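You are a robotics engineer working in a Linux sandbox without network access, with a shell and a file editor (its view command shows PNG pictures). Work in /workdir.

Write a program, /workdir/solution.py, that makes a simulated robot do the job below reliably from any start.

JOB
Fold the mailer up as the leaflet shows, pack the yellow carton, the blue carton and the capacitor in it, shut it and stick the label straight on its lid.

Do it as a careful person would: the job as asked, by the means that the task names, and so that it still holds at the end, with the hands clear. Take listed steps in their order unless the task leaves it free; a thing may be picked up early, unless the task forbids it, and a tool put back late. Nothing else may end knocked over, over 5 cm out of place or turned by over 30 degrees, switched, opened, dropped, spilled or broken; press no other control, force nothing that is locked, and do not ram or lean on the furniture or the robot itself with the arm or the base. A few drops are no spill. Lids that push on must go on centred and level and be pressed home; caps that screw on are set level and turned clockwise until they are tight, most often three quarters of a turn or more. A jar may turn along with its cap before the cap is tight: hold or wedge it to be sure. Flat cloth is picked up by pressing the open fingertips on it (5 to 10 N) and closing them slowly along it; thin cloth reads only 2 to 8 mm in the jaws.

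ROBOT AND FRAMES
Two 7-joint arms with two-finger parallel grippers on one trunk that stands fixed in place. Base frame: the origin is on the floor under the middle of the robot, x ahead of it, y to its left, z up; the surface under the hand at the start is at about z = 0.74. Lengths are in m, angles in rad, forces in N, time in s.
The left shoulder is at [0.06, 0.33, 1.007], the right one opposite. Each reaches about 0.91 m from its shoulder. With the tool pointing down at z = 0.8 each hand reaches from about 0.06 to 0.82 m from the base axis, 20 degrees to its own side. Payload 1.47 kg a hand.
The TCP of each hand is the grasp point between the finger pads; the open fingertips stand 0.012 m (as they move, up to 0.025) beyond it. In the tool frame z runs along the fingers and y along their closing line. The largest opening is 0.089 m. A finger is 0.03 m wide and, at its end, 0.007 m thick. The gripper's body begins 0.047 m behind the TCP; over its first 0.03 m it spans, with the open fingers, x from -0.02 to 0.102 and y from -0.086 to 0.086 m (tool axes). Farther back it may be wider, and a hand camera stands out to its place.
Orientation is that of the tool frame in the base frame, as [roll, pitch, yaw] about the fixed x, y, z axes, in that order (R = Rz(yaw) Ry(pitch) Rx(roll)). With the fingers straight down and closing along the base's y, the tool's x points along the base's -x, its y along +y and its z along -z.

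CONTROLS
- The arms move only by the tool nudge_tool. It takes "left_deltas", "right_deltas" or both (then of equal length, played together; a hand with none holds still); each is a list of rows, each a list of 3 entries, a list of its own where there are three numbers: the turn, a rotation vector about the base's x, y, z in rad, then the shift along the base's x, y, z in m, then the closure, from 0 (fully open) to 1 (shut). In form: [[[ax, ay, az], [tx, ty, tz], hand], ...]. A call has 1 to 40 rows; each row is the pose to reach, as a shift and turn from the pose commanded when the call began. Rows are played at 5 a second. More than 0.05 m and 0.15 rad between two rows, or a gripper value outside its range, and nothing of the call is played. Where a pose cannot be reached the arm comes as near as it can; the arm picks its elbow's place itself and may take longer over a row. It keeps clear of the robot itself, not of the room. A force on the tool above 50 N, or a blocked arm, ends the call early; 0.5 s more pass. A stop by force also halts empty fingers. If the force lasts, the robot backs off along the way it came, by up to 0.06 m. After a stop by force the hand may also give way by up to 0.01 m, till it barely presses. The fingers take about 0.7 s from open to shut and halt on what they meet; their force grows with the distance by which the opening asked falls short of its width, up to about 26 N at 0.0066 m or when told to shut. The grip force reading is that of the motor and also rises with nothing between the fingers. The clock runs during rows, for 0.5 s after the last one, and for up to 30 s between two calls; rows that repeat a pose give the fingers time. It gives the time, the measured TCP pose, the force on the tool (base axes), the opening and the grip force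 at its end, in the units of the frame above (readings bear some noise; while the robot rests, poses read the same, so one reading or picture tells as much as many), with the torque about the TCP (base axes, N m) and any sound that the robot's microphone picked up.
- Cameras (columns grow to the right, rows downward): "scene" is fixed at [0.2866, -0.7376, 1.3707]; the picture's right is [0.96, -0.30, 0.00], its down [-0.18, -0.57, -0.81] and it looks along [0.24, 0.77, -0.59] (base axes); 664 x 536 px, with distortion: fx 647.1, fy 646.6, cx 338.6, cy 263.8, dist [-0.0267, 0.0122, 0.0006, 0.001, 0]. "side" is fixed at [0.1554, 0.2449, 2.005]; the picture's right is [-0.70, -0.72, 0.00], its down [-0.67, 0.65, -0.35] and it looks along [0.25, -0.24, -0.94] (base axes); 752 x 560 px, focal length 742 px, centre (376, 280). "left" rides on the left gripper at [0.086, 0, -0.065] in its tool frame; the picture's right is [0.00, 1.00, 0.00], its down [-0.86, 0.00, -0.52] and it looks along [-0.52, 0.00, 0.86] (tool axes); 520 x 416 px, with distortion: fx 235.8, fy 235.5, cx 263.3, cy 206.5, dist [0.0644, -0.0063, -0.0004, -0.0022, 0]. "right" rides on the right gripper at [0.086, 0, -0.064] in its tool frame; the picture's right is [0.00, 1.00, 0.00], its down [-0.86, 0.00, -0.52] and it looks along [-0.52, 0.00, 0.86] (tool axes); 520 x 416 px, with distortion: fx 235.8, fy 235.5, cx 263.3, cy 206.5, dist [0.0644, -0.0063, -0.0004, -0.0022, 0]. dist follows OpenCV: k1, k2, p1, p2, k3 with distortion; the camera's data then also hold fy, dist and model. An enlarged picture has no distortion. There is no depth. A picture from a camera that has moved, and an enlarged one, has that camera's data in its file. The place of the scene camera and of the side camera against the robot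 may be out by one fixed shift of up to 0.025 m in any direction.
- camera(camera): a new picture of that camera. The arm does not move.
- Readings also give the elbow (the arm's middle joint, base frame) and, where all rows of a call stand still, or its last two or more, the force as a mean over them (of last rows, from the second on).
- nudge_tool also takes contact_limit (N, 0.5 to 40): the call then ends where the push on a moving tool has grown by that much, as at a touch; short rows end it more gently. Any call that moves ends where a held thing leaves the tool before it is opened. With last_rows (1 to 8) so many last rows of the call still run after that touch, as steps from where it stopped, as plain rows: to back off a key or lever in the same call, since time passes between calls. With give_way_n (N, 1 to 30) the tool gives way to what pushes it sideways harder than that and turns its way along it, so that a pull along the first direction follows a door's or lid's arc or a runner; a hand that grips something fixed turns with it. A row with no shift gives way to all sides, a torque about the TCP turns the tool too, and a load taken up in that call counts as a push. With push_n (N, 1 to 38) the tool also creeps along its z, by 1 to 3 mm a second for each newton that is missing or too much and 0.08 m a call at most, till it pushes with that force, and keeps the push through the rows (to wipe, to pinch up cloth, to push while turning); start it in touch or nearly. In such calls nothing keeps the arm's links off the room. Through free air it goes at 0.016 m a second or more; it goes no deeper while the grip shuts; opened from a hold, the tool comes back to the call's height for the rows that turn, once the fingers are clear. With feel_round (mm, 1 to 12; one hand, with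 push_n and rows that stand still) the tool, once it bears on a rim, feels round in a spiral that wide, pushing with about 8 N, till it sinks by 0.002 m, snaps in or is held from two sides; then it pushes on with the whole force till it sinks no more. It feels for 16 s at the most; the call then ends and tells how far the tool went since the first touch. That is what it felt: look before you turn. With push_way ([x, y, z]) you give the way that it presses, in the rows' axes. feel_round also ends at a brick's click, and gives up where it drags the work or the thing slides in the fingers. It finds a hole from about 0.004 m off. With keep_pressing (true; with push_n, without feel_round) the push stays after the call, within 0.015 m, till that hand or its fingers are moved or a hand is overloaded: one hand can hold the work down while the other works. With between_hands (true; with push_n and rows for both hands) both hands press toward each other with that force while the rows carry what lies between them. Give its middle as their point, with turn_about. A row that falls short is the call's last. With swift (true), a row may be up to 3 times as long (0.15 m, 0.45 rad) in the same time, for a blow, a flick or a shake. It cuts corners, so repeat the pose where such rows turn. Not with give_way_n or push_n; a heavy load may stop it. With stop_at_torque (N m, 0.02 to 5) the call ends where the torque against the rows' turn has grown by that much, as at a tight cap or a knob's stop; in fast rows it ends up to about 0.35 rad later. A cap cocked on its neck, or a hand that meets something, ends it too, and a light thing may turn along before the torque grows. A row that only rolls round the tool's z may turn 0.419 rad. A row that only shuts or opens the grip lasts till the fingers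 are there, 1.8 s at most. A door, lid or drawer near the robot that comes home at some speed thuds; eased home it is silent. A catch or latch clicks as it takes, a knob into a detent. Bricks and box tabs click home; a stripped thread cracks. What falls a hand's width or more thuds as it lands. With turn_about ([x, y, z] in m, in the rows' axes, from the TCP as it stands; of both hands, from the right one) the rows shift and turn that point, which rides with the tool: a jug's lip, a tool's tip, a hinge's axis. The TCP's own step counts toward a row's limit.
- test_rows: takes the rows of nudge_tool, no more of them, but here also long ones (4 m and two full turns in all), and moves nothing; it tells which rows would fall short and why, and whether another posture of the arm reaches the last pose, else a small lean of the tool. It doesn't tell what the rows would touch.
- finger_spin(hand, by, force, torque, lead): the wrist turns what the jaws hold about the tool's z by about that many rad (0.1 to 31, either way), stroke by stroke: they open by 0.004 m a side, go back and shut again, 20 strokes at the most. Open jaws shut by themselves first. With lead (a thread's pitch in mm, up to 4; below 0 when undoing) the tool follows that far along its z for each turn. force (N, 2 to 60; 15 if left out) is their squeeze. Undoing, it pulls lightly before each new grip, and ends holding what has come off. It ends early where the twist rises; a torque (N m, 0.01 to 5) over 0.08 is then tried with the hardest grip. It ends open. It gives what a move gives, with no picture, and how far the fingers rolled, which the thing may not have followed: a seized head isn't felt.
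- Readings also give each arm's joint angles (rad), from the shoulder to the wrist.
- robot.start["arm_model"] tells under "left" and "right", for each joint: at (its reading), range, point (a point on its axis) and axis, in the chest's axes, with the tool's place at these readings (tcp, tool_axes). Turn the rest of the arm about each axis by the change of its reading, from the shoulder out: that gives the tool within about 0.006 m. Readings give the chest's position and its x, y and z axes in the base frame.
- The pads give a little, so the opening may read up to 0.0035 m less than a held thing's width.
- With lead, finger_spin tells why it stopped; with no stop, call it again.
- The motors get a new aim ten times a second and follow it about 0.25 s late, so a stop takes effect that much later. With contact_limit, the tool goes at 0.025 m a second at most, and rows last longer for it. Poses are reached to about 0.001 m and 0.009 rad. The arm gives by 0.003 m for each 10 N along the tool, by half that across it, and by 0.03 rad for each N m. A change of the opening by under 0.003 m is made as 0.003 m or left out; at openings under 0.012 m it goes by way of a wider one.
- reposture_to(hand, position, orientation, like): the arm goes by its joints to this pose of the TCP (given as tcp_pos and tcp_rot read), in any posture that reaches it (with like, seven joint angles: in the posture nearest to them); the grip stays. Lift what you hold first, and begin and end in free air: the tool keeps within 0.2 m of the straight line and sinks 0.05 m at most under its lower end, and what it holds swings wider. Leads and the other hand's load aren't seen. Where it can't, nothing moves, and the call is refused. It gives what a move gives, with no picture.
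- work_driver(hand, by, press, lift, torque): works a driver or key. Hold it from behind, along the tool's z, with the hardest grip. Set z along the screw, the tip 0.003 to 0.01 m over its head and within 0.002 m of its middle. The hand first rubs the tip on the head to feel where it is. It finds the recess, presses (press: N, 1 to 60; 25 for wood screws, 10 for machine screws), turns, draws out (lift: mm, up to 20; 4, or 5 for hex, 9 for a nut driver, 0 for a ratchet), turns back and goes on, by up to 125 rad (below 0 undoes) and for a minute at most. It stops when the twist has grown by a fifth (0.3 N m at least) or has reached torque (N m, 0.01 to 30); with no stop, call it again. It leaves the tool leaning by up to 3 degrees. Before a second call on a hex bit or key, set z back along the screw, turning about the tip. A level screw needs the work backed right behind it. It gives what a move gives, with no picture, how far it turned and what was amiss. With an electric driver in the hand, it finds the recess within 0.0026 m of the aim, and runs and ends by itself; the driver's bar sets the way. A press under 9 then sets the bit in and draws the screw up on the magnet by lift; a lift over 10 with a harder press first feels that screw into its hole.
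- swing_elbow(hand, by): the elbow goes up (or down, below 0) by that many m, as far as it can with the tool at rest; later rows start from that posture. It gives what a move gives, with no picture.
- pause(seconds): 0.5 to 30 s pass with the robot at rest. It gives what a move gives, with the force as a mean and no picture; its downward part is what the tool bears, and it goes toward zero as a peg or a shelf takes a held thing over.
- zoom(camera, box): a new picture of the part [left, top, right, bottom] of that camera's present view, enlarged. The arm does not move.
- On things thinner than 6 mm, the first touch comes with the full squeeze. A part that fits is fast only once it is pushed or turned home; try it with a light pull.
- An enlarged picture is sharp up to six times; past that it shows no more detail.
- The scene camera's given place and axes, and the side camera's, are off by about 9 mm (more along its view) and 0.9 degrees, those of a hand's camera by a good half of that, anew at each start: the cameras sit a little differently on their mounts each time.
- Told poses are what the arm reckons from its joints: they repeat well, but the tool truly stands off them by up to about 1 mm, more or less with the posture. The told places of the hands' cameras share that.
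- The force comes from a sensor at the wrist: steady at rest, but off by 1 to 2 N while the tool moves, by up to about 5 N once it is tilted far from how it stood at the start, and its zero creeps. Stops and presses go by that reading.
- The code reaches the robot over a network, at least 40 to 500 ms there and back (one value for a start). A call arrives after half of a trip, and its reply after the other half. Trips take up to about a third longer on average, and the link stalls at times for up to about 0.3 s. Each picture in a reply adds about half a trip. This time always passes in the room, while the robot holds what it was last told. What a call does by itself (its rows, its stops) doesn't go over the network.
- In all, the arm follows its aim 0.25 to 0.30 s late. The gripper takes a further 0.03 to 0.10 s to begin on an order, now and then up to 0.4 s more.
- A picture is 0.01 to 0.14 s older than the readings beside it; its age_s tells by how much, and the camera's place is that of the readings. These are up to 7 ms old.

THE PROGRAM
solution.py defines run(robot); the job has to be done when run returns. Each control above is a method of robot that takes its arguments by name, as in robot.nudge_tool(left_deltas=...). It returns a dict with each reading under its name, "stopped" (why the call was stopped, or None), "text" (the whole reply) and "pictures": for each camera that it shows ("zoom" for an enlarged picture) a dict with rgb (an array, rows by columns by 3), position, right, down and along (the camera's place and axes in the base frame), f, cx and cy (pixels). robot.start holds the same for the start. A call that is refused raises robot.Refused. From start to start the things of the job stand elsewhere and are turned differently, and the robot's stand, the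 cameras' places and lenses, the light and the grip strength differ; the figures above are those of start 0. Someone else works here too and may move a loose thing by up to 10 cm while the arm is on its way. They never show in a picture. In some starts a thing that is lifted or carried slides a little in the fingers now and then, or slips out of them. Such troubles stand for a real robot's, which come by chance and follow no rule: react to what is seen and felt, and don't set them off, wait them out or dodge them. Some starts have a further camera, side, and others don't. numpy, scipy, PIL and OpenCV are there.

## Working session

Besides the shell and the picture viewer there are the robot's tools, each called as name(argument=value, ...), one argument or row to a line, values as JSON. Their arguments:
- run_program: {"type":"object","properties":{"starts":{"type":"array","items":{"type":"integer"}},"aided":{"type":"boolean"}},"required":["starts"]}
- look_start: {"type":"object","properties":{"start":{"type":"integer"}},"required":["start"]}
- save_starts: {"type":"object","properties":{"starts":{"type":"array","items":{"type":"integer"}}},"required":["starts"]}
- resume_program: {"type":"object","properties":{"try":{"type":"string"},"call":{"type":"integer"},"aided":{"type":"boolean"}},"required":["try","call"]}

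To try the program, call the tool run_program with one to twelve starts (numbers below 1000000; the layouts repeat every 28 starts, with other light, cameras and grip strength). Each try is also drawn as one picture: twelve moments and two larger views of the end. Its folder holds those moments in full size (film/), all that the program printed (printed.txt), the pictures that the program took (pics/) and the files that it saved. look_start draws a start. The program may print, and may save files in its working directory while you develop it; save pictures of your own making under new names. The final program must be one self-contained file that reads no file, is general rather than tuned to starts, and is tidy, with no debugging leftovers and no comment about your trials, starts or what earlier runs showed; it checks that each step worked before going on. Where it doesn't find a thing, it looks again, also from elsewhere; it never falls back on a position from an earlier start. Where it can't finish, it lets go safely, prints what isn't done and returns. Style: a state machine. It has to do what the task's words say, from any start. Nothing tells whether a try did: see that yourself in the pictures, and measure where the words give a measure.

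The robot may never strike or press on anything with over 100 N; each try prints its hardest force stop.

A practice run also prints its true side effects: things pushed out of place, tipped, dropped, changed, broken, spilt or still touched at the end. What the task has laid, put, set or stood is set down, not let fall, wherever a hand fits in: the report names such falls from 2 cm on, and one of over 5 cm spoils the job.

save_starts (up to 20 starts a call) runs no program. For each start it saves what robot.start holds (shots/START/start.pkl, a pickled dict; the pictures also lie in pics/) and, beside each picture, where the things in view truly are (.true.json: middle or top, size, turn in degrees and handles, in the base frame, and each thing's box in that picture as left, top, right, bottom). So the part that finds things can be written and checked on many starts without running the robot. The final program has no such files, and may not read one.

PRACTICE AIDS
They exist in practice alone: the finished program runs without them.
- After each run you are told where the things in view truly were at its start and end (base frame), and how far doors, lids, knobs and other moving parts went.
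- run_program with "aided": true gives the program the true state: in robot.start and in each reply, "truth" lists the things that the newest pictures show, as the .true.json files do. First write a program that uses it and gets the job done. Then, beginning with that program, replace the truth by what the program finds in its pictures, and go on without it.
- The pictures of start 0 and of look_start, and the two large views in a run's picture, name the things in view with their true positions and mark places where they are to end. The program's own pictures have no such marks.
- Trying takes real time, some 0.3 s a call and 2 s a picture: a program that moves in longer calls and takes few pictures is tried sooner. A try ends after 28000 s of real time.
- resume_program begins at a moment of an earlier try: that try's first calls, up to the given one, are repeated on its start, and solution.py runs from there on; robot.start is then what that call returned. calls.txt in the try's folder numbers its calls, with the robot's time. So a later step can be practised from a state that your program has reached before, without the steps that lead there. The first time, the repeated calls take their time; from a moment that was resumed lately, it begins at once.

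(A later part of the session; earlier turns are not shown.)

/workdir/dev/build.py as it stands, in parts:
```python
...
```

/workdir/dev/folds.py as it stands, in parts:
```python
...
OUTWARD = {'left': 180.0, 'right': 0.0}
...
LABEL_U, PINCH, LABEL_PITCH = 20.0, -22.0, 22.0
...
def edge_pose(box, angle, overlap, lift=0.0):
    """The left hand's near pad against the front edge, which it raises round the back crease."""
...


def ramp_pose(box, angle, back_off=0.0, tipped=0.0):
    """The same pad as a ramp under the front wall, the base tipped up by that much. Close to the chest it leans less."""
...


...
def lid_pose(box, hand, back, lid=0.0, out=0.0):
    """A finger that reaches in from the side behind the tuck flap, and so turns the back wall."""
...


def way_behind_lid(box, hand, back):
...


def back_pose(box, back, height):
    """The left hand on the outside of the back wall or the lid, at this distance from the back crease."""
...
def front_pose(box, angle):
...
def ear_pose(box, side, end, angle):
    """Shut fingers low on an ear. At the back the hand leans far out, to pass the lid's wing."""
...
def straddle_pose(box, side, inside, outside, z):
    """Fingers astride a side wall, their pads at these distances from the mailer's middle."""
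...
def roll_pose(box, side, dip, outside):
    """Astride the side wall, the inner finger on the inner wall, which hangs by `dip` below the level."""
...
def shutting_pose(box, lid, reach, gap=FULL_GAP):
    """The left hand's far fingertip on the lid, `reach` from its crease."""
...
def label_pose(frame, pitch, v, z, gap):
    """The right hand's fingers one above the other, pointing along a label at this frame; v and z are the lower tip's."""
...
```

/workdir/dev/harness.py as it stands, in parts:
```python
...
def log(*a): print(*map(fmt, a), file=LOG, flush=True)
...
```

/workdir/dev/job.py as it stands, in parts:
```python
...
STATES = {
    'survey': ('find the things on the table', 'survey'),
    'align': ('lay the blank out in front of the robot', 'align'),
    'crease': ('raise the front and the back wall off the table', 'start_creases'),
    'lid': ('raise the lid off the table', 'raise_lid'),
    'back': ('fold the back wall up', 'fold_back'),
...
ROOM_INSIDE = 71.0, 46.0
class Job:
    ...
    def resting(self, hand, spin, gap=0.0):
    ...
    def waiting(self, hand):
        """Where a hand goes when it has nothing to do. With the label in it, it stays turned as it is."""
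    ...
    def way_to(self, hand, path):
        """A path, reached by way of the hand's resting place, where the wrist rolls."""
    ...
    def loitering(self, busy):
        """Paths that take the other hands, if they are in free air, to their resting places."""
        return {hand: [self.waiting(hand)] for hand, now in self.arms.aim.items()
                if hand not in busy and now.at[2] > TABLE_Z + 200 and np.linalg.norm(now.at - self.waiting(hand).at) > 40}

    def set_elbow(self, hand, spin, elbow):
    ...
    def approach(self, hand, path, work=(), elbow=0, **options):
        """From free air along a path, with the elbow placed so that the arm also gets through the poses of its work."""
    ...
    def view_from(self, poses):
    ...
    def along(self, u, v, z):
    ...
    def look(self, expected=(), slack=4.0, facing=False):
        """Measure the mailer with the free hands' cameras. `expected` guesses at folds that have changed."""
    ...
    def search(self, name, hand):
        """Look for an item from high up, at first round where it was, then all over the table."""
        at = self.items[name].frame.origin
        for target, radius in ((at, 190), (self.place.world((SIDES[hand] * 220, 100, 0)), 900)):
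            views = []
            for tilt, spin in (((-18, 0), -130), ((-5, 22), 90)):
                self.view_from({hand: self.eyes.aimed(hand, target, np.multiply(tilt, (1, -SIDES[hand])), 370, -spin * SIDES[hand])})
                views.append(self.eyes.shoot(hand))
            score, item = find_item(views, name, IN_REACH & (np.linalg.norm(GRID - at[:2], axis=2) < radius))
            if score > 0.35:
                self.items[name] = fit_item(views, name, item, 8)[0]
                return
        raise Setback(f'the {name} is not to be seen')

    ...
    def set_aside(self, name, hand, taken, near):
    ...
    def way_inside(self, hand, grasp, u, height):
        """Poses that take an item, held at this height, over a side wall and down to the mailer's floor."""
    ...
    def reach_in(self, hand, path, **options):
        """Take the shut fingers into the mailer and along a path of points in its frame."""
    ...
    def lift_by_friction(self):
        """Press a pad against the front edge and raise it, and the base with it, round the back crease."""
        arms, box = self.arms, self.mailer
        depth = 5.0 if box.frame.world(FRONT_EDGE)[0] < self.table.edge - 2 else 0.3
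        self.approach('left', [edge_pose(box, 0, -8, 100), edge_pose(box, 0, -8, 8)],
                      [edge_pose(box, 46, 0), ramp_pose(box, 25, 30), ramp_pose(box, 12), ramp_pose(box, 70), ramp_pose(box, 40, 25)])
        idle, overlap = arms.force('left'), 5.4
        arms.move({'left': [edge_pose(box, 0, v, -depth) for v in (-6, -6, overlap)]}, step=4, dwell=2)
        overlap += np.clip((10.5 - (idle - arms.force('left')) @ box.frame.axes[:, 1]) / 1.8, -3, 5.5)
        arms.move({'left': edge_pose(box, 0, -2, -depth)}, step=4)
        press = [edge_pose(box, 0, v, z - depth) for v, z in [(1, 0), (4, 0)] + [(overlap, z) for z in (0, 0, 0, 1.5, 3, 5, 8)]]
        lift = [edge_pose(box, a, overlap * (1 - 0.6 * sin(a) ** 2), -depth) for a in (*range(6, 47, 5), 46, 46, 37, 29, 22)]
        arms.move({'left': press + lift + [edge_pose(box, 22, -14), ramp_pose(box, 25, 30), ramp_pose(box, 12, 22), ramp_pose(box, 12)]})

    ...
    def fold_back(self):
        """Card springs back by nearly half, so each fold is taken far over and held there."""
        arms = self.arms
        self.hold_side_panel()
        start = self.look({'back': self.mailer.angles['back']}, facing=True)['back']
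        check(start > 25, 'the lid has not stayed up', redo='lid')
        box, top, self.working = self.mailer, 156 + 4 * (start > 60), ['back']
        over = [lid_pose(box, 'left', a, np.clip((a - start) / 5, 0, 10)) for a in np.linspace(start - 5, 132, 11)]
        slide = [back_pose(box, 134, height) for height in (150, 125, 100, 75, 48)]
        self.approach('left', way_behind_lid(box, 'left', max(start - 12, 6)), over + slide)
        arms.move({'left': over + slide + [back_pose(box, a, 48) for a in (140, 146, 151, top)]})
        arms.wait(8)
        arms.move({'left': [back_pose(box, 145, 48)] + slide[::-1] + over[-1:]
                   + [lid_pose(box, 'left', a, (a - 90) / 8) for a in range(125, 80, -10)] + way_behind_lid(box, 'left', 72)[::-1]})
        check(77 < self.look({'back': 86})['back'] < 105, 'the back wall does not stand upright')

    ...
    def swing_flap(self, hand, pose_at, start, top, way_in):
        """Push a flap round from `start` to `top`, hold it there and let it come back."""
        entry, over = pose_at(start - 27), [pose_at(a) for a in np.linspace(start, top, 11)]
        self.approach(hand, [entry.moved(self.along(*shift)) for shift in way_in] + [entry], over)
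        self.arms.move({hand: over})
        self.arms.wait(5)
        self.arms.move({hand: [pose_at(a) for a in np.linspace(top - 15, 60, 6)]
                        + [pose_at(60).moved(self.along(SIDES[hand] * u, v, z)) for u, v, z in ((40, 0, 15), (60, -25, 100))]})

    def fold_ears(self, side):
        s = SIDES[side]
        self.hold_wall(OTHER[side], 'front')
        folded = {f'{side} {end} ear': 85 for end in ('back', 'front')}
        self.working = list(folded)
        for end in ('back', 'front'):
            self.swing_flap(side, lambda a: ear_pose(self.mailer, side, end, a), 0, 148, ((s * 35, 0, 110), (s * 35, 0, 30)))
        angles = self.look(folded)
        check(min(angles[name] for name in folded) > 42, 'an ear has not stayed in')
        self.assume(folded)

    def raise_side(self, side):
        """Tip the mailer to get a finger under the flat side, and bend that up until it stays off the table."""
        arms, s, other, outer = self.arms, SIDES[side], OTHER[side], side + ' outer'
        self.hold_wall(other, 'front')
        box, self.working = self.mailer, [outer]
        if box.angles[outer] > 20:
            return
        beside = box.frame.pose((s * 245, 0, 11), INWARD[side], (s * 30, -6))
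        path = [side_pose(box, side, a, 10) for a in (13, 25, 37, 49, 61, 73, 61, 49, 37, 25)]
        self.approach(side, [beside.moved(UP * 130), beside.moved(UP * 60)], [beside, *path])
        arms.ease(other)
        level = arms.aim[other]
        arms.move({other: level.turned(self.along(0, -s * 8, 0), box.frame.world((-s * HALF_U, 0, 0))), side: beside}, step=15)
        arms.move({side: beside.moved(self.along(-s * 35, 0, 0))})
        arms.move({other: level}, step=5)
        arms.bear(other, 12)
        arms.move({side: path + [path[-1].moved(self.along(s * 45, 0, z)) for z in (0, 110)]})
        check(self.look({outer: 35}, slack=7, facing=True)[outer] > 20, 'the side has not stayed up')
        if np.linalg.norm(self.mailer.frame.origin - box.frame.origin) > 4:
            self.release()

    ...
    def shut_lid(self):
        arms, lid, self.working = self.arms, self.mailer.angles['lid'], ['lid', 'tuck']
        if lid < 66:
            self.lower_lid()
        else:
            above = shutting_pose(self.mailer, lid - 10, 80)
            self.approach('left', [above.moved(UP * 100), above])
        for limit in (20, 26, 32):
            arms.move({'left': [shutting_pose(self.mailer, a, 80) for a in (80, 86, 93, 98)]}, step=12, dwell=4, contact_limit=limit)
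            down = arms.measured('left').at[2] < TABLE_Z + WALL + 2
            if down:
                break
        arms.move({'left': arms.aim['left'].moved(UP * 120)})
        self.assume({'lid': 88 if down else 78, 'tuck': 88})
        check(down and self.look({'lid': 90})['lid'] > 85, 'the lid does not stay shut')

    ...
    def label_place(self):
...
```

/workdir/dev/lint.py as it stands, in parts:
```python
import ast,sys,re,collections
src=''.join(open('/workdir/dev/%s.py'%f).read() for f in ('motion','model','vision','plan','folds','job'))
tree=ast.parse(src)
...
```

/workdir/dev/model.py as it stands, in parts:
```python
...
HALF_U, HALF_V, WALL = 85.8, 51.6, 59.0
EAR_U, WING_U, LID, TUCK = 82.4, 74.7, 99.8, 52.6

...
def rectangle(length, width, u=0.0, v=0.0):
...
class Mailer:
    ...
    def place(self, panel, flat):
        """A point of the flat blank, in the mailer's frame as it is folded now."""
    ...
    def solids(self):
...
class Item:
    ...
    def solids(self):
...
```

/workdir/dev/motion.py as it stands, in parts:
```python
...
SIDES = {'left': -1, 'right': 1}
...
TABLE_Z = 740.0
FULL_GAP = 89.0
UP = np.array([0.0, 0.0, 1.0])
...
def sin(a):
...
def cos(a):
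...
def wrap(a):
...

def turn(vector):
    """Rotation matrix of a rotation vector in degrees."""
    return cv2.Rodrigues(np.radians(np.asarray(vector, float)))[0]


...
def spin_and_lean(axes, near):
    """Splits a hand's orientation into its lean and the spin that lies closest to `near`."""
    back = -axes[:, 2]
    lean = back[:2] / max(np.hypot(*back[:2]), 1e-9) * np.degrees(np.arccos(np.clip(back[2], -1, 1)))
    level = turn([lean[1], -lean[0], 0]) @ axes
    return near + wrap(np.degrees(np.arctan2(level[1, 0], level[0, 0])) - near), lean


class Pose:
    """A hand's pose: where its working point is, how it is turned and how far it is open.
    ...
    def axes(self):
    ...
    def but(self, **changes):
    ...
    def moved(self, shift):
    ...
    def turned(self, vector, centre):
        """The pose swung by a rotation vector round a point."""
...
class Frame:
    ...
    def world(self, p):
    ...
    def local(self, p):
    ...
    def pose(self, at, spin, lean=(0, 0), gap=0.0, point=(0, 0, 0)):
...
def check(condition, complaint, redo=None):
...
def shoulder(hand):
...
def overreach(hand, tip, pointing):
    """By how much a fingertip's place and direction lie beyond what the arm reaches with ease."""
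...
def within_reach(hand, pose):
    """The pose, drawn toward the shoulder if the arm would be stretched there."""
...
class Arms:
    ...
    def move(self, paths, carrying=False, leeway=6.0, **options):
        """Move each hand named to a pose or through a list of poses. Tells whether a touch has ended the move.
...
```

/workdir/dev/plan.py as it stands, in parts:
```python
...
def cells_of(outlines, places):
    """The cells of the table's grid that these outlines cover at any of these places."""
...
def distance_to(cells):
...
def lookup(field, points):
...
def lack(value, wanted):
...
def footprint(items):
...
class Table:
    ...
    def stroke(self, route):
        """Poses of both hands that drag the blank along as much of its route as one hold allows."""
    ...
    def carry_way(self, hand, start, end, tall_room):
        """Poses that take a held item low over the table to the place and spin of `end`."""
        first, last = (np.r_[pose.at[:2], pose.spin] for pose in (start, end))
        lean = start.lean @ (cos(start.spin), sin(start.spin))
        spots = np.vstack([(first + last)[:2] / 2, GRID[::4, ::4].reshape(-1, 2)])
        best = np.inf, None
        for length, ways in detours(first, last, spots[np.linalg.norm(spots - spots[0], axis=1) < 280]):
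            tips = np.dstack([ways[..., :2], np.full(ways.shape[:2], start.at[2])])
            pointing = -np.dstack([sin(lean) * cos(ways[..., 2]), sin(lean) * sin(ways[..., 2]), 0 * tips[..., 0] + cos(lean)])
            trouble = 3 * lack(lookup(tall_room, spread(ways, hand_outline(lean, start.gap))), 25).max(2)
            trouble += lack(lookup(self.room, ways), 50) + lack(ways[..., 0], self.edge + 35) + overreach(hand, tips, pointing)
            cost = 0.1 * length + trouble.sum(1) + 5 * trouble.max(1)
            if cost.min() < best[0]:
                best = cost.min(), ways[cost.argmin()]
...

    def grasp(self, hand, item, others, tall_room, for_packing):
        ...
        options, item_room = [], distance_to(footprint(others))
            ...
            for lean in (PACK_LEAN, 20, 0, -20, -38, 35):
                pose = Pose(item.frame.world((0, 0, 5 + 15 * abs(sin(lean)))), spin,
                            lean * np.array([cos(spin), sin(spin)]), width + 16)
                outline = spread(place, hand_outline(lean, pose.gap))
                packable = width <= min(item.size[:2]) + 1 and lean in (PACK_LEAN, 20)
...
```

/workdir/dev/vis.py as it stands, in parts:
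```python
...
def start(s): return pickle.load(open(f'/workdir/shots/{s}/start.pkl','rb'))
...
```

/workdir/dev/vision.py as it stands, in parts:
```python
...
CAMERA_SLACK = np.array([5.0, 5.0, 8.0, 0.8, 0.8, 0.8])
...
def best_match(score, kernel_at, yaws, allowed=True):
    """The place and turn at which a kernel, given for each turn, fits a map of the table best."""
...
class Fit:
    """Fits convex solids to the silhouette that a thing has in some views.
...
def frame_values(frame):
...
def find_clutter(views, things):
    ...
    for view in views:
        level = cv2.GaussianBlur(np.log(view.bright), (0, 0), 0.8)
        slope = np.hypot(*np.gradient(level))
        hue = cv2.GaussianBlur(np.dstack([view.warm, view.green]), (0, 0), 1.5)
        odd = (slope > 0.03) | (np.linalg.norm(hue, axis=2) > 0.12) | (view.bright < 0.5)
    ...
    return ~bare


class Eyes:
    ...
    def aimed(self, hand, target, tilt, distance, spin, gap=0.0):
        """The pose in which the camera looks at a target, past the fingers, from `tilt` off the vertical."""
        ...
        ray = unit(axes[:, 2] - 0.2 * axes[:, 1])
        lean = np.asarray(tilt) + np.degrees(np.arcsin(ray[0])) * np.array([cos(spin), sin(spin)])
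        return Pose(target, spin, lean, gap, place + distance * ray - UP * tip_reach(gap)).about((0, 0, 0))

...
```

```bash
cd /workdir; for f in motion model vision plan folds job; do awk -v f=$f 'length>120{print f":"NR":"$0}' dev/$f.py; done
```

```text
motion:200:        like = [s * way + 70 * elbow, -15 - 25 * abs(elbow), -55 * elbow, 124, -32 * elbow, 77, s * (way - pose.spin) + 28 * elbow]
motion:202:            self.reply = self.robot.reposture_to(hand=hand, position=(pose.tcp / 1000).tolist(), like=np.radians(like).tolist(),
motion:255:        Any other stop is a setback, but for card that slips off an empty hand, or a row that is short by under `leeway`.
vision:160:            self.values = max(self.start + np.pad(steps, ((0, 0), (0, len(self.start) - 3))) * self.slack, key=self.overlap)
vision:286:    fit = Fit('mailer', views, image_of, frame_values(mailer.frame) + [0] * 12, [10, 10, 5, *CAMERA_SLACK, *CAMERA_SLACK])
vision:315:    score, frame = best_match(np.where(known, np.clip(bright, 0.6, 1.5) - 1, 0).astype(np.float32), kernel, range(-180, 180, 8))
plan:58:    """How far a dragging hand leans toward its shoulder, for reach. Close by it leans away, so that it does not dig in."""
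plan:77:        yield length, np.concatenate([first + (a - first) * share, a + (b - a) * turning, b + (last - b) * share], axis=1)
plan:133:                cost = 0.5 * abs(swing) + 0.2 * length + 4 * lack(room, allowed).max(2).sum(1) + 50 * (room == 0).sum((1, 2))
plan:166:            stroke[hand] = [Pose(p, way - 90 * SIDES[hand], (-a * cos(way), -a * sin(way))) for p, a in zip(track, lean)]
plan:174:        cost += 15 * lack(distance_to(footprint(others)), 62) + 10 * overreach(hand, spots + (spots - shoulder(hand)) * [0.04, 0.04, 0], -UP)
plan:185:            pointing = -np.dstack([sin(lean) * cos(ways[..., 2]), sin(lean) * sin(ways[..., 2]), 0 * tips[..., 0] + cos(lean)])
plan:187:            trouble += lack(lookup(self.room, ways), 50) + lack(ways[..., 0], self.edge + 35) + overreach(hand, tips, pointing)
plan:191:        return [start.but(at=(x, y, start.at[2]), spin=spin, lean=(lean * cos(spin), lean * sin(spin))) for x, y, spin in best[1]]
folds:48:    """The same pad as a ramp under the front wall, the base tipped up by that much. Close to the chest it leans less."""
folds:78:    return [within_reach(hand, beside.moved(box.frame.axes @ (SIDES[hand] * 45, 0, 85))), beside, lid_pose(box, hand, back)]
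folds:90:    return touching(box.folded({'front': angle}), 'front', (30, -HALF_V - 44), FACING['left'], (-10, -15), centre=(-15, 0, 0))
folds:121:    return touching(box, side + ' inner', (s * (151.4 + reach), 0), FACING[side] - 90 * s * w, (s * 30 * w, -6), centre=(8 * w, 0, 0))
folds:131:    return straddle_pose(box, side, 79.3 - 44 * cos(dip) - 1.5 * sin(dip), outside, 62.1 - 44 * sin(dip) + 1.5 * cos(dip))
folds:165:    """The right hand's fingers one above the other, pointing along a label at this frame; v and z are the lower tip's."""
job:76:        return now.but(at=self.place.world((200, 40, 240))) if self.hold == (hand, 'label') else self.resting(hand, now.spin)
job:85:                if hand not in busy and now.at[2] > TABLE_Z + 200 and np.linalg.norm(now.at - self.waiting(hand).at) > 40}
job:96:        self.arms.move({**self.loitering(paths), **{hand: self.way_to(hand, path) for hand, path in paths.items()}}, **options)
job:289:                self.view_from({hand: self.eyes.aimed(hand, target, np.multiply(tilt, (1, -SIDES[hand])), 370, -spin * SIDES[hand])})
job:302:        return distance_to(cells_of([s[:, :2] for s in self.mailer.solids() if s[:, 2].max() > TABLE_Z + 40], (0, 0, 0)))
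job:314:            onward = [pose, pose.moved(UP * 27)] + (self.way_inside(hand, pose, 0, 10) if for_packing and packable else [])
job:334:        """Carry the item low over the table, along `way_in` if there is one, and set it down. If stopped, put it back."""
job:378:            self.set_aside(name, hand, cells_of([rectangle(360, 260, 0, 30)], frame_values(frame)), frame.world((s * 250, 0, 0)))
job:390:        check(not self.arms.move({hand: poses[0]}, step=5, contact_limit=6), 'there is no room for the fingers in the mailer')
job:405:            self.reach_in(hand, [(u, corners[:, 1].mean() + near, top)] * 6 + [(goal, near, top)], push_n=3, push_way=[0, 0, -1])
job:414:        self.view_from({hand: self.eyes.aimed(hand, frame.world((0, -8, 10)), self.along(SIDES[hand] * 8, -5, 0)[:2], 330,
job:446:            check((np.abs(corners[:, :2]) < np.add(ROOM_INSIDE, 2)).all(), f'the {name} does not lie well inside', redo=state)
job:449:        return (np.abs(self.mailer.frame.local(self.items[name].frame.origin)[:2]) < np.add((HALF_U, HALF_V), margin)).all()
job:459:        last = np.argmin(sum(np.linalg.norm([pose.at - arms.aim[hand].at for pose in path], axis=1) for hand, path in stroke.items()))
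job:490:                      [edge_pose(box, 46, 0), ramp_pose(box, 25, 30), ramp_pose(box, 12), ramp_pose(box, 70), ramp_pose(box, 40, 25)])
job:495:        press = [edge_pose(box, 0, v, z - depth) for v, z in [(1, 0), (4, 0)] + [(overlap, z) for z in (0, 0, 0, 1.5, 3, 5, 8)]]
job:496:        lift = [edge_pose(box, a, overlap * (1 - 0.6 * sin(a) ** 2), -depth) for a in (*range(6, 47, 5), 46, 46, 37, 29, 22)]
job:497:        arms.move({'left': press + lift + [edge_pose(box, 22, -14), ramp_pose(box, 25, 30), ramp_pose(box, 12, 22), ramp_pose(box, 12)]})
job:500:        """Tip the base up while the back wall is pinned. Then pin the base, so that the front wall rises on the finger under it."""
job:551:                   + [lid_pose(box, 'left', a, (a - 90) / 8) for a in range(125, 80, -10)] + way_behind_lid(box, 'left', 72)[::-1]})
job:563:        arms.move({'left': [front_pose(box, a) for a in range(135, 60, -10)] + [front_pose(box, 65).moved(self.along(0, -10, 100))]})
job:575:                        + [pose_at(60).moved(self.along(SIDES[hand] * u, v, z)) for u, v, z in ((40, 0, 15), (60, -25, 100))]})
job:583:            self.swing_flap(side, lambda a: ear_pose(self.mailer, side, end, a), 0, 148, ((s * 35, 0, 110), (s * 35, 0, 30)))
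job:600:        arms.move({other: level.turned(self.along(0, -s * 8, 0), box.frame.world((-s * HALF_U, 0, 0))), side: beside}, step=15)
job:624:        arms.move({side: [roll_pose(box, side, *step) for step in ((0, 102), (12, 100), (22, 92), (35, 89), (50, 88.5))]}, step=10)
job:635:        arms.move({side: [straddle_pose(box, side, 81, 81, 95), straddle_pose(box, side, 120, 120, 160).moved(self.along(0, -30, 0))]})
job:649:        check(self.look({wing: 92})[wing] > 65 and abs(wrap(self.mailer.frame.yaw - before.yaw)) < 6, 'the wing has not stayed in')
job:661:        self.approach('left', [pose.moved(self.along(-140, 0, 75)), pose.moved(-60 * pose.axes[:, 2]), pose], bend, elbow=-1)
job:687:        bend = [vee_pose(box, lid + 6 * k ** 0.5, tuck + (110 - tuck) * k, 40, FULL_GAP) for k in np.linspace(0.1, 1, 6)]
job:690:        self.approach('left', [entry.moved(self.along(-140, 0, 55)), entry.moved(UP * 55), entry], bend + down, elbow=-1)
job:710:            arms.move({'left': [shutting_pose(self.mailer, a, 80) for a in (80, 86, 93, 98)]}, step=12, dwell=4, contact_limit=limit)
job:729:        return [label_pose(self.label_place(), LABEL_PITCH, PINCH + v, z, 0) for v, z in ((0, 85), (0, 5), (-55, 20), (-100, 150))]
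job:777:        """Lay the label on the lid and see that it lies straight. It clings to fingers, so each hand holds it down as the other leaves."""
job:813:        dabs = [label.pose((a, b, z), OUTWARD['left']) for b in (27, 13, 0, -13, -27) for a in (-10, 10) for z in (7, 0, -6, -6, -6, 7)]
job:822:        check(np.hypot(u, v) < 12 and abs(askew) < 6, f'the label sticks {np.hypot(u, v):.0f} mm and {abs(askew):.0f} degrees off its place')
```

```bash
cd /workdir; cp -r dev dev_bak_080; cat > /tmp/tidy.py <<'E'
import sys
def edit(f,pairs):
    p='/workdir/dev/%s.py'%f; s=open(p).read()
    for a,b in pairs:
        assert s.count(a)==1,(f,a,s.count(a)); s=s.replace(a,b)
    open(p,'w').write(s)
edit('model',[("EAR_U, WING_U, LID, TUCK = 82.4, 74.7, 99.8, 52.6","EAR_U, WING_U, LID = 82.4, 74.7, 99.8")])
edit('motion',[
("-32 * elbow, 77, s * (way - pose.spin) + 28 * elbow]","-32 * elbow, 77,\n                s * (way - pose.spin) + 28 * elbow]"),
("""            self.reply = self.robot.reposture_to(hand=hand, position=(pose.tcp / 1000).tolist(), like=np.radians(like).tolist(),
                                                 orientation=Rotation.from_matrix(pose.axes).as_euler('xyz').tolist())
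""","""            self.reply = self.robot.reposture_to(
                hand=hand, position=(pose.tcp / 1000).tolist(), like=np.radians(like).tolist(),
                orientation=Rotation.from_matrix(pose.axes).as_euler('xyz').tolist())
"""),
("but for card that slips off an empty hand, or a row that is short by under `leeway`.","but for card that slips off an empty hand, or a row short by under `leeway`."),
])
edit('vision',[
("""            self.values = max(self.start + np.pad(steps, ((0, 0), (0, len(self.start) - 3))) * self.slack, key=self.overlap)
""","""            steps = np.pad(steps, ((0, 0), (0, len(self.start) - 3)))
            self.values = max(self.start + steps * self.slack, key=self.overlap)
"""),
("""    fit = Fit('mailer', views, image_of, frame_values(mailer.frame) + [0] * 12, [10, 10, 5, *CAMERA_SLACK, *CAMERA_SLACK])
""","""    fit = Fit('mailer', views, image_of, frame_values(mailer.frame) + [0] * 12,
              [10, 10, 5, *CAMERA_SLACK, *CAMERA_SLACK])
"""),
("""    score, frame = best_match(np.where(known, np.clip(bright, 0.6, 1.5) - 1, 0).astype(np.float32), kernel, range(-180, 180, 8))
""","""    contrast = np.where(known, np.clip(bright, 0.6, 1.5) - 1, 0).astype(np.float32)
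    score, frame = best_match(contrast, kernel, range(-180, 180, 8))
"""),
])
edit('plan',[
("How far a dragging hand leans toward its shoulder, for reach. Close by it leans away, so that it does not dig in.","How far a dragging hand leans toward its shoulder, for reach. Close by it leans away, so as not to dig in."),
("""        yield length, np.concatenate([first + (a - first) * share, a + (b - a) * turning, b + (last - b) * share], axis=1)
""","""        legs = first + (a - first) * share, a + (b - a) * turning, b + (last - b) * share
        yield length, np.concatenate(legs, axis=1)
"""),
("""                cost = 0.5 * abs(swing) + 0.2 * length + 4 * lack(room, allowed).max(2).sum(1) + 50 * (room == 0).sum((1, 2))
""","""                cost = 0.5 * abs(swing) + 0.2 * length
                cost += 4 * lack(room, allowed).max(2).sum(1) + 50 * (room == 0).sum((1, 2))
"""),
("""            stroke[hand] = [Pose(p, way - 90 * SIDES[hand], (-a * cos(way), -a * sin(way))) for p, a in zip(track, lean)]
""","""            stroke[hand] = [Pose(p, way - 90 * SIDES[hand], -a * level(way)) for p, a in zip(track, lean)]
"""),
("""        cost += 15 * lack(distance_to(footprint(others)), 62) + 10 * overreach(hand, spots + (spots - shoulder(hand)) * [0.04, 0.04, 0], -UP)
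""","""        cost += 15 * lack(distance_to(footprint(others)), 62)
        cost += 10 * overreach(hand, spots + (spots - shoulder(hand)) * [0.04, 0.04, 0], -UP)
"""),
("""            pointing = -np.dstack([sin(lean) * cos(ways[..., 2]), sin(lean) * sin(ways[..., 2]), 0 * tips[..., 0] + cos(lean)])
""","""            spins = ways[..., 2]
            pointing = -np.dstack([sin(lean) * cos(spins), sin(lean) * sin(spins), np.full(spins.shape, cos(lean))])
"""),
("""            trouble += lack(lookup(self.room, ways), 50) + lack(ways[..., 0], self.edge + 35) + overreach(hand, tips, pointing)
""","""            trouble += lack(lookup(self.room, ways), 50) + lack(ways[..., 0], self.edge + 35)
            trouble += overreach(hand, tips, pointing)
"""),
("spin=spin, lean=(lean * cos(spin), lean * sin(spin))) for x, y, spin in best[1]]","spin=spin, lean=lean * level(spin)) for x, y, spin in best[1]]"),
("""                pose = Pose(item.frame.world((0, 0, 5 + 15 * abs(sin(lean)))), spin,
                            lean * np.array([cos(spin), sin(spin)]), width + 16)
""","""                pose = Pose(item.frame.world((0, 0, 5 + 15 * abs(sin(lean)))), spin, lean * level(spin), width + 16)
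"""),
("lean = start.lean @ (cos(start.spin), sin(start.spin))","lean = start.lean @ level(start.spin)"),
])
edit('motion',[("def turn(vector):",'''def level(bearing):
    """The horizontal unit vector with this bearing."""
    return np.array([cos(bearing), sin(bearing)])


def turn(vector):'''),
("""    level = turn([lean[1], -lean[0], 0]) @ axes
    return near + wrap(np.degrees(np.arctan2(level[1, 0], level[0, 0])) - near), lean
""","""    upright = turn([lean[1], -lean[0], 0]) @ axes
    return near + wrap(np.degrees(np.arctan2(upright[1, 0], upright[0, 0])) - near), lean
""")])
edit('vision',[("""        level = cv2.GaussianBlur(np.log(view.bright), (0, 0), 0.8)
        slope = np.hypot(*np.gradient(level))
""","""        slope = np.hypot(*np.gradient(cv2.GaussianBlur(np.log(view.bright), (0, 0), 0.8)))
"""),("np.degrees(np.arcsin(ray[0])) * np.array([cos(spin), sin(spin)])","np.degrees(np.arcsin(ray[0])) * level(spin)")])
edit('folds',[
("The same pad as a ramp under the front wall, the base tipped up by that much. Close to the chest it leans less.","The same pad as a ramp under the front wall, the base tipped up by that much. Near the chest it leans less."),
("""    return [within_reach(hand, beside.moved(box.frame.axes @ (SIDES[hand] * 45, 0, 85))), beside, lid_pose(box, hand, back)]
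""","""    above = within_reach(hand, beside.moved(box.frame.axes @ (SIDES[hand] * 45, 0, 85)))
    return [above, beside, lid_pose(box, hand, back)]
"""),
("FACING['left'], (-10, -15), centre=(-15, 0, 0))","FACING['left'], (-10, -15),\n                    centre=(-15, 0, 0))"),
("FACING[side] - 90 * s * w, (s * 30 * w, -6), centre=(8 * w, 0, 0))","FACING[side] - 90 * s * w, (s * 30 * w, -6),\n                    centre=(8 * w, 0, 0))"),
("""    return straddle_pose(box, side, 79.3 - 44 * cos(dip) - 1.5 * sin(dip), outside, 62.1 - 44 * sin(dip) + 1.5 * cos(dip))
""","""    inside, z = 79.3 - 44 * cos(dip) - 1.5 * sin(dip), 62.1 - 44 * sin(dip) + 1.5 * cos(dip)
    return straddle_pose(box, side, inside, outside, z)
"""),
("The right hand's fingers one above the other, pointing along a label at this frame; v and z are the lower tip's.","The right hand's fingers one above the other, pointing along a label; v and z are the lower fingertip's."),
])
edit('job',[
("""        return now.but(at=self.place.world((200, 40, 240))) if self.hold == (hand, 'label') else self.resting(hand, now.spin)
""","""        if self.hold == (hand, 'label'):
            return now.but(at=self.place.world((200, 40, 240)))
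        return self.resting(hand, now.spin)
"""),
("""        return {hand: [self.waiting(hand)] for hand, now in self.arms.aim.items()
                if hand not in busy and now.at[2] > TABLE_Z + 200 and np.linalg.norm(now.at - self.waiting(hand).at) > 40}
""","""        return {hand: [self.waiting(hand)] for hand, now in self.arms.aim.items() if hand not in busy
                and now.at[2] > TABLE_Z + 200 and np.linalg.norm(now.at - self.waiting(hand).at) > 40}
"""),
("""        self.arms.move({**self.loitering(paths), **{hand: self.way_to(hand, path) for hand, path in paths.items()}}, **options)
""","""        ways = {hand: self.way_to(hand, path) for hand, path in paths.items()}
        self.arms.move({**self.loitering(paths), **ways}, **options)
"""),
("""        at = self.items[name].frame.origin
        for target, radius in ((at, 190), (self.place.world((SIDES[hand] * 220, 100, 0)), 900)):
            views = []
            for tilt, spin in (((-18, 0), -130), ((-5, 22), 90)):
                self.view_from({hand: self.eyes.aimed(hand, target, np.multiply(tilt, (1, -SIDES[hand])), 370, -spin * SIDES[hand])})
""","""        at, s = self.items[name].frame.origin, SIDES[hand]
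        for target, radius in ((at, 190), (self.place.world((s * 220, 100, 0)), 900)):
            views = []
            for tilt, spin in (((-18, 0), 130 * s), ((-5, -22 * s), -90 * s)):
                self.view_from({hand: self.eyes.aimed(hand, target, tilt, 370, spin)})
"""),
("""        return distance_to(cells_of([s[:, :2] for s in self.mailer.solids() if s[:, 2].max() > TABLE_Z + 40], (0, 0, 0)))
""","""        tall = [solid[:, :2] for solid in self.mailer.solids() if solid[:, 2].max() > TABLE_Z + 40]
        return distance_to(cells_of(tall, (0, 0, 0)))
"""),
("""            onward = [pose, pose.moved(UP * 27)] + (self.way_inside(hand, pose, 0, 10) if for_packing and packable else [])
""","""            onward = [pose, pose.moved(UP * 27)]
            if for_packing and packable:
                onward += self.way_inside(hand, pose, 0, 10)
"""),
("Carry the item low over the table, along `way_in` if there is one, and set it down. If stopped, put it back.","Carry the item low over the table and along `way_in`, and set it down. If stopped, put it back."),
("""            self.set_aside(name, hand, cells_of([rectangle(360, 260, 0, 30)], frame_values(frame)), frame.world((s * 250, 0, 0)))
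""","""            taken = cells_of([rectangle(360, 260, 0, 30)], frame_values(frame))
            self.set_aside(name, hand, taken, frame.world((s * 250, 0, 0)))
"""),
("'there is no room for the fingers in the mailer'","'the fingers find no room in the mailer'"),
("""            self.reach_in(hand, [(u, corners[:, 1].mean() + near, top)] * 6 + [(goal, near, top)], push_n=3, push_way=[0, 0, -1])
""","""            path = [(u, corners[:, 1].mean() + near, top)] * 6 + [(goal, near, top)]
            self.reach_in(hand, path, push_n=3, push_way=[0, 0, -1])
"""),
("""        self.view_from({hand: self.eyes.aimed(hand, frame.world((0, -8, 10)), self.along(SIDES[hand] * 8, -5, 0)[:2], 330,
                                              OUTWARD[hand] + frame.yaw, FULL_GAP)})
""","""        tilt, spin = self.along(SIDES[hand] * 8, -5, 0)[:2], OUTWARD[hand] + frame.yaw
        self.view_from({hand: self.eyes.aimed(hand, frame.world((0, -8, 10)), tilt, 330, spin, FULL_GAP)})
"""),
("""            check((np.abs(corners[:, :2]) < np.add(ROOM_INSIDE, 2)).all(), f'the {name} does not lie well inside', redo=state)
""","""            inside = (np.abs(corners[:, :2]) < np.add(ROOM_INSIDE, 2)).all()
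            check(inside, f'the {name} does not lie well inside', redo=state)
"""),
("""        return (np.abs(self.mailer.frame.local(self.items[name].frame.origin)[:2]) < np.add((HALF_U, HALF_V), margin)).all()
""","""        u, v, _ = self.mailer.frame.local(self.items[name].frame.origin)
        return abs(u) < HALF_U + margin and abs(v) < HALF_V + margin
"""),
("""        last = np.argmin(sum(np.linalg.norm([pose.at - arms.aim[hand].at for pose in path], axis=1) for hand, path in stroke.items()))
""","""        last = np.argmin(sum(np.linalg.norm([pose.at - arms.aim[hand].at for pose in path], axis=1)
                             for hand, path in stroke.items()))
"""),
("""        self.approach('left', [edge_pose(box, 0, -8, 100), edge_pose(box, 0, -8, 8)],
                      [edge_pose(box, 46, 0), ramp_pose(box, 25, 30), ramp_pose(box, 12), ramp_pose(box, 70), ramp_pose(box, 40, 25)])
""","""        work = [edge_pose(box, 46, 0)] + [ramp_pose(box, *step) for step in ((25, 30), (12, 0), (70, 0), (40, 25))]
        self.approach('left', [edge_pose(box, 0, -8, 100), edge_pose(box, 0, -8, 8)], work)
"""),
("""        press = [edge_pose(box, 0, v, z - depth) for v, z in [(1, 0), (4, 0)] + [(overlap, z) for z in (0, 0, 0, 1.5, 3, 5, 8)]]
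        lift = [edge_pose(box, a, overlap * (1 - 0.6 * sin(a) ** 2), -depth) for a in (*range(6, 47, 5), 46, 46, 37, 29, 22)]
        arms.move({'left': press + lift + [edge_pose(box, 22, -14), ramp_pose(box, 25, 30), ramp_pose(box, 12, 22), ramp_pose(box, 12)]})
""","""        press = [edge_pose(box, 0, v, -depth) for v in (1, 4)]
        press += [edge_pose(box, 0, overlap, z - depth) for z in (0, 0, 0, 1.5, 3, 5, 8)]
        lift = [edge_pose(box, a, overlap * (1 - 0.6 * sin(a) ** 2), -depth)
                for a in (*range(6, 47, 5), 46, 46, 37, 29, 22)]
        under = [edge_pose(box, 22, -14), ramp_pose(box, 25, 30), ramp_pose(box, 12, 22), ramp_pose(box, 12)]
        arms.move({'left': press + lift + under})
"""),
("Tip the base up while the back wall is pinned. Then pin the base, so that the front wall rises on the finger under it.","Tip the base up while the back wall is pinned. Then pin the base and raise the front wall on a finger."),
("""        arms.move({'left': [back_pose(box, 145, 48)] + slide[::-1] + over[-1:]
                   + [lid_pose(box, 'left', a, (a - 90) / 8) for a in range(125, 80, -10)] + way_behind_lid(box, 'left', 72)[::-1]})
""","""        easing = over[-1:] + [lid_pose(box, 'left', a, (a - 90) / 8) for a in range(125, 80, -10)]
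        arms.move({'left': [back_pose(box, 145, 48)] + slide[::-1] + easing + way_behind_lid(box, 'left', 72)[::-1]})
"""),
("""        arms.move({'left': [front_pose(box, a) for a in range(135, 60, -10)] + [front_pose(box, 65).moved(self.along(0, -10, 100))]})
""","""        easing = [front_pose(box, a) for a in range(135, 60, -10)]
        arms.move({'left': easing + [easing[-1].moved(self.along(0, -10, 100))]})
"""),
("""        self.arms.move({hand: [pose_at(a) for a in np.linspace(top - 15, 60, 6)]
                        + [pose_at(60).moved(self.along(SIDES[hand] * u, v, z)) for u, v, z in ((40, 0, 15), (60, -25, 100))]})
""","""        away = [pose_at(60).moved(self.along(SIDES[hand] * u, v, z)) for u, v, z in ((40, 0, 15), (60, -25, 100))]
        self.arms.move({hand: [pose_at(a) for a in np.linspace(top - 15, 60, 6)] + away})
"""),
("""        self.working = list(folded)
""","""        self.working, way_in = list(folded), ((s * 35, 0, 110), (s * 35, 0, 30))
"""),
("ear_pose(self.mailer, side, end, a), 0, 148, ((s * 35, 0, 110), (s * 35, 0, 30)))","ear_pose(self.mailer, side, end, a), 0, 148, way_in)"),
("""        level = arms.aim[other]
        arms.move({other: level.turned(self.along(0, -s * 8, 0), box.frame.world((-s * HALF_U, 0, 0))), side: beside}, step=15)
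""","""        standing = arms.aim[other]
        tipped = standing.turned(self.along(0, -s * 8, 0), box.frame.world((-s * HALF_U, 0, 0)))
        arms.move({other: tipped, side: beside}, step=15)
"""),
("arms.move({other: level}, step=5)","arms.move({other: standing}, step=5)"),
("""        arms.move({side: [roll_pose(box, side, *step) for step in ((0, 102), (12, 100), (22, 92), (35, 89), (50, 88.5))]}, step=10)
""","""        roll = [roll_pose(box, side, *step) for step in ((0, 102), (12, 100), (22, 92), (35, 89), (50, 88.5))]
        arms.move({side: roll}, step=10)
"""),
("""        arms.move({side: [straddle_pose(box, side, 81, 81, 95), straddle_pose(box, side, 120, 120, 160).moved(self.along(0, -30, 0))]})
""","""        away = straddle_pose(box, side, 120, 120, 160).moved(self.along(0, -30, 0))
        arms.move({side: [straddle_pose(box, side, 81, 81, 95), away]})
"""),
("""        check(self.look({wing: 92})[wing] > 65 and abs(wrap(self.mailer.frame.yaw - before.yaw)) < 6, 'the wing has not stayed in')
""","""        angle = self.look({wing: 92})[wing]
        check(angle > 65 and abs(wrap(self.mailer.frame.yaw - before.yaw)) < 6, 'the wing has not stayed in')
"""),
("""        self.approach('left', [pose.moved(self.along(-140, 0, 75)), pose.moved(-60 * pose.axes[:, 2]), pose], bend, elbow=-1)
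""","""        way_in = [pose.moved(self.along(-140, 0, 75)), pose.moved(-60 * pose.axes[:, 2]), pose]
        self.approach('left', way_in, bend, elbow=-1)
"""),
("40, FULL_GAP) for k in np.linspace(0.1, 1, 6)]","40, FULL_GAP)\n                for k in np.linspace(0.1, 1, 6)]"),
("""        self.approach('left', [entry.moved(self.along(-140, 0, 55)), entry.moved(UP * 55), entry], bend + down, elbow=-1)
""","""        way_in = [entry.moved(self.along(-140, 0, 55)), entry.moved(UP * 55), entry]
        self.approach('left', way_in, bend + down, elbow=-1)
"""),
("""        for limit in (20, 26, 32):
            arms.move({'left': [shutting_pose(self.mailer, a, 80) for a in (80, 86, 93, 98)]}, step=12, dwell=4, contact_limit=limit)
""","""        press = [shutting_pose(self.mailer, a, 80) for a in (80, 86, 93, 98)]
        for limit in (20, 26, 32):
            arms.move({'left': press}, step=12, dwell=4, contact_limit=limit)
"""),
("""        return [label_pose(self.label_place(), LABEL_PITCH, PINCH + v, z, 0) for v, z in ((0, 85), (0, 5), (-55, 20), (-100, 150))]
""","""        \"\"\"The way down to the lid with the label, and away from it.\"\"\"
        return [label_pose(self.label_place(), LABEL_PITCH, PINCH + v, z, 0)
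                for v, z in ((0, 85), (0, 5), (-55, 20), (-100, 150))]
"""),
("""Lay the label on the lid and see that it lies straight. It clings to fingers, so each hand holds it down as the other leaves.""","""Lay the label straight on the lid. It clings to fingers, so each hand holds it down as the other leaves."""),
("""        dabs = [label.pose((a, b, z), OUTWARD['left']) for b in (27, 13, 0, -13, -27) for a in (-10, 10) for z in (7, 0, -6, -6, -6, 7)]
""","""        dabs = [label.pose((a, b, z), OUTWARD['left'])
                for b in (27, 13, 0, -13, -27) for a in (-10, 10) for z in (7, 0, -6, -6, -6, 7)]
"""),
("""        check(np.hypot(u, v) < 12 and abs(askew) < 6, f'the label sticks {np.hypot(u, v):.0f} mm and {abs(askew):.0f} degrees off its place')
""","""        off = np.hypot(u, v)
        check(off < 12 and abs(askew) < 6, f'the label sticks {off:.0f} mm and {abs(askew):.0f} degrees off its place')
"""),
])
E
python3 /tmp/tidy.py && python3 dev/lint.py 120; grep -n '\blevel\b' dev/{motion,model,vision,plan,folds,job}.py | cut -c1-150; head -3 dev/motion.py
```

```text
2039 lines; over 120: 0 over 130: 0
dev/motion.py:34:def level(bearing):
dev/vision.py:368:        lean = np.asarray(tilt) + np.degrees(np.arcsin(ray[0])) * level(spin)
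dev/plan.py:168:            stroke[hand] = [Pose(p, way - 90 * SIDES[hand], -a * level(way)) for p, a in zip(track, lean)]
dev/plan.py:183:        lean = start.lean @ level(start.spin)
dev/plan.py:196:        return [start.but(at=(x, y, start.at[2]), spin=spin, lean=lean * level(spin)) for x, y, spin in best[1]]
dev/plan.py:208:                pose = Pose(item.frame.world((0, 0, 5 + 15 * abs(sin(lean)))), spin, lean * level(spin), width + 16)
dev/folds.py:133:    """Astride the side wall, the inner finger on the inner wall, which hangs by `dip` below the level."""
import re

import cv2
```

```bash
cd /workdir; python3 - <<'E'
p='/workdir/dev/motion.py'; s=open(p).read()
s='''"""Folds a mailer, packs three things in it, shuts it and sticks a label on its lid.

The job is a state machine (STATES and Job, at the end). Before it come the means that it uses:
moving the arms, a model of the mailer, finding things with the hands' cameras, planning the room
on the table, and the hands' poses for each fold.
"""
'''+s
open(p,'w').write(s)
E
python3 dev/build.py fails=5
```

```text
2195 lines
```

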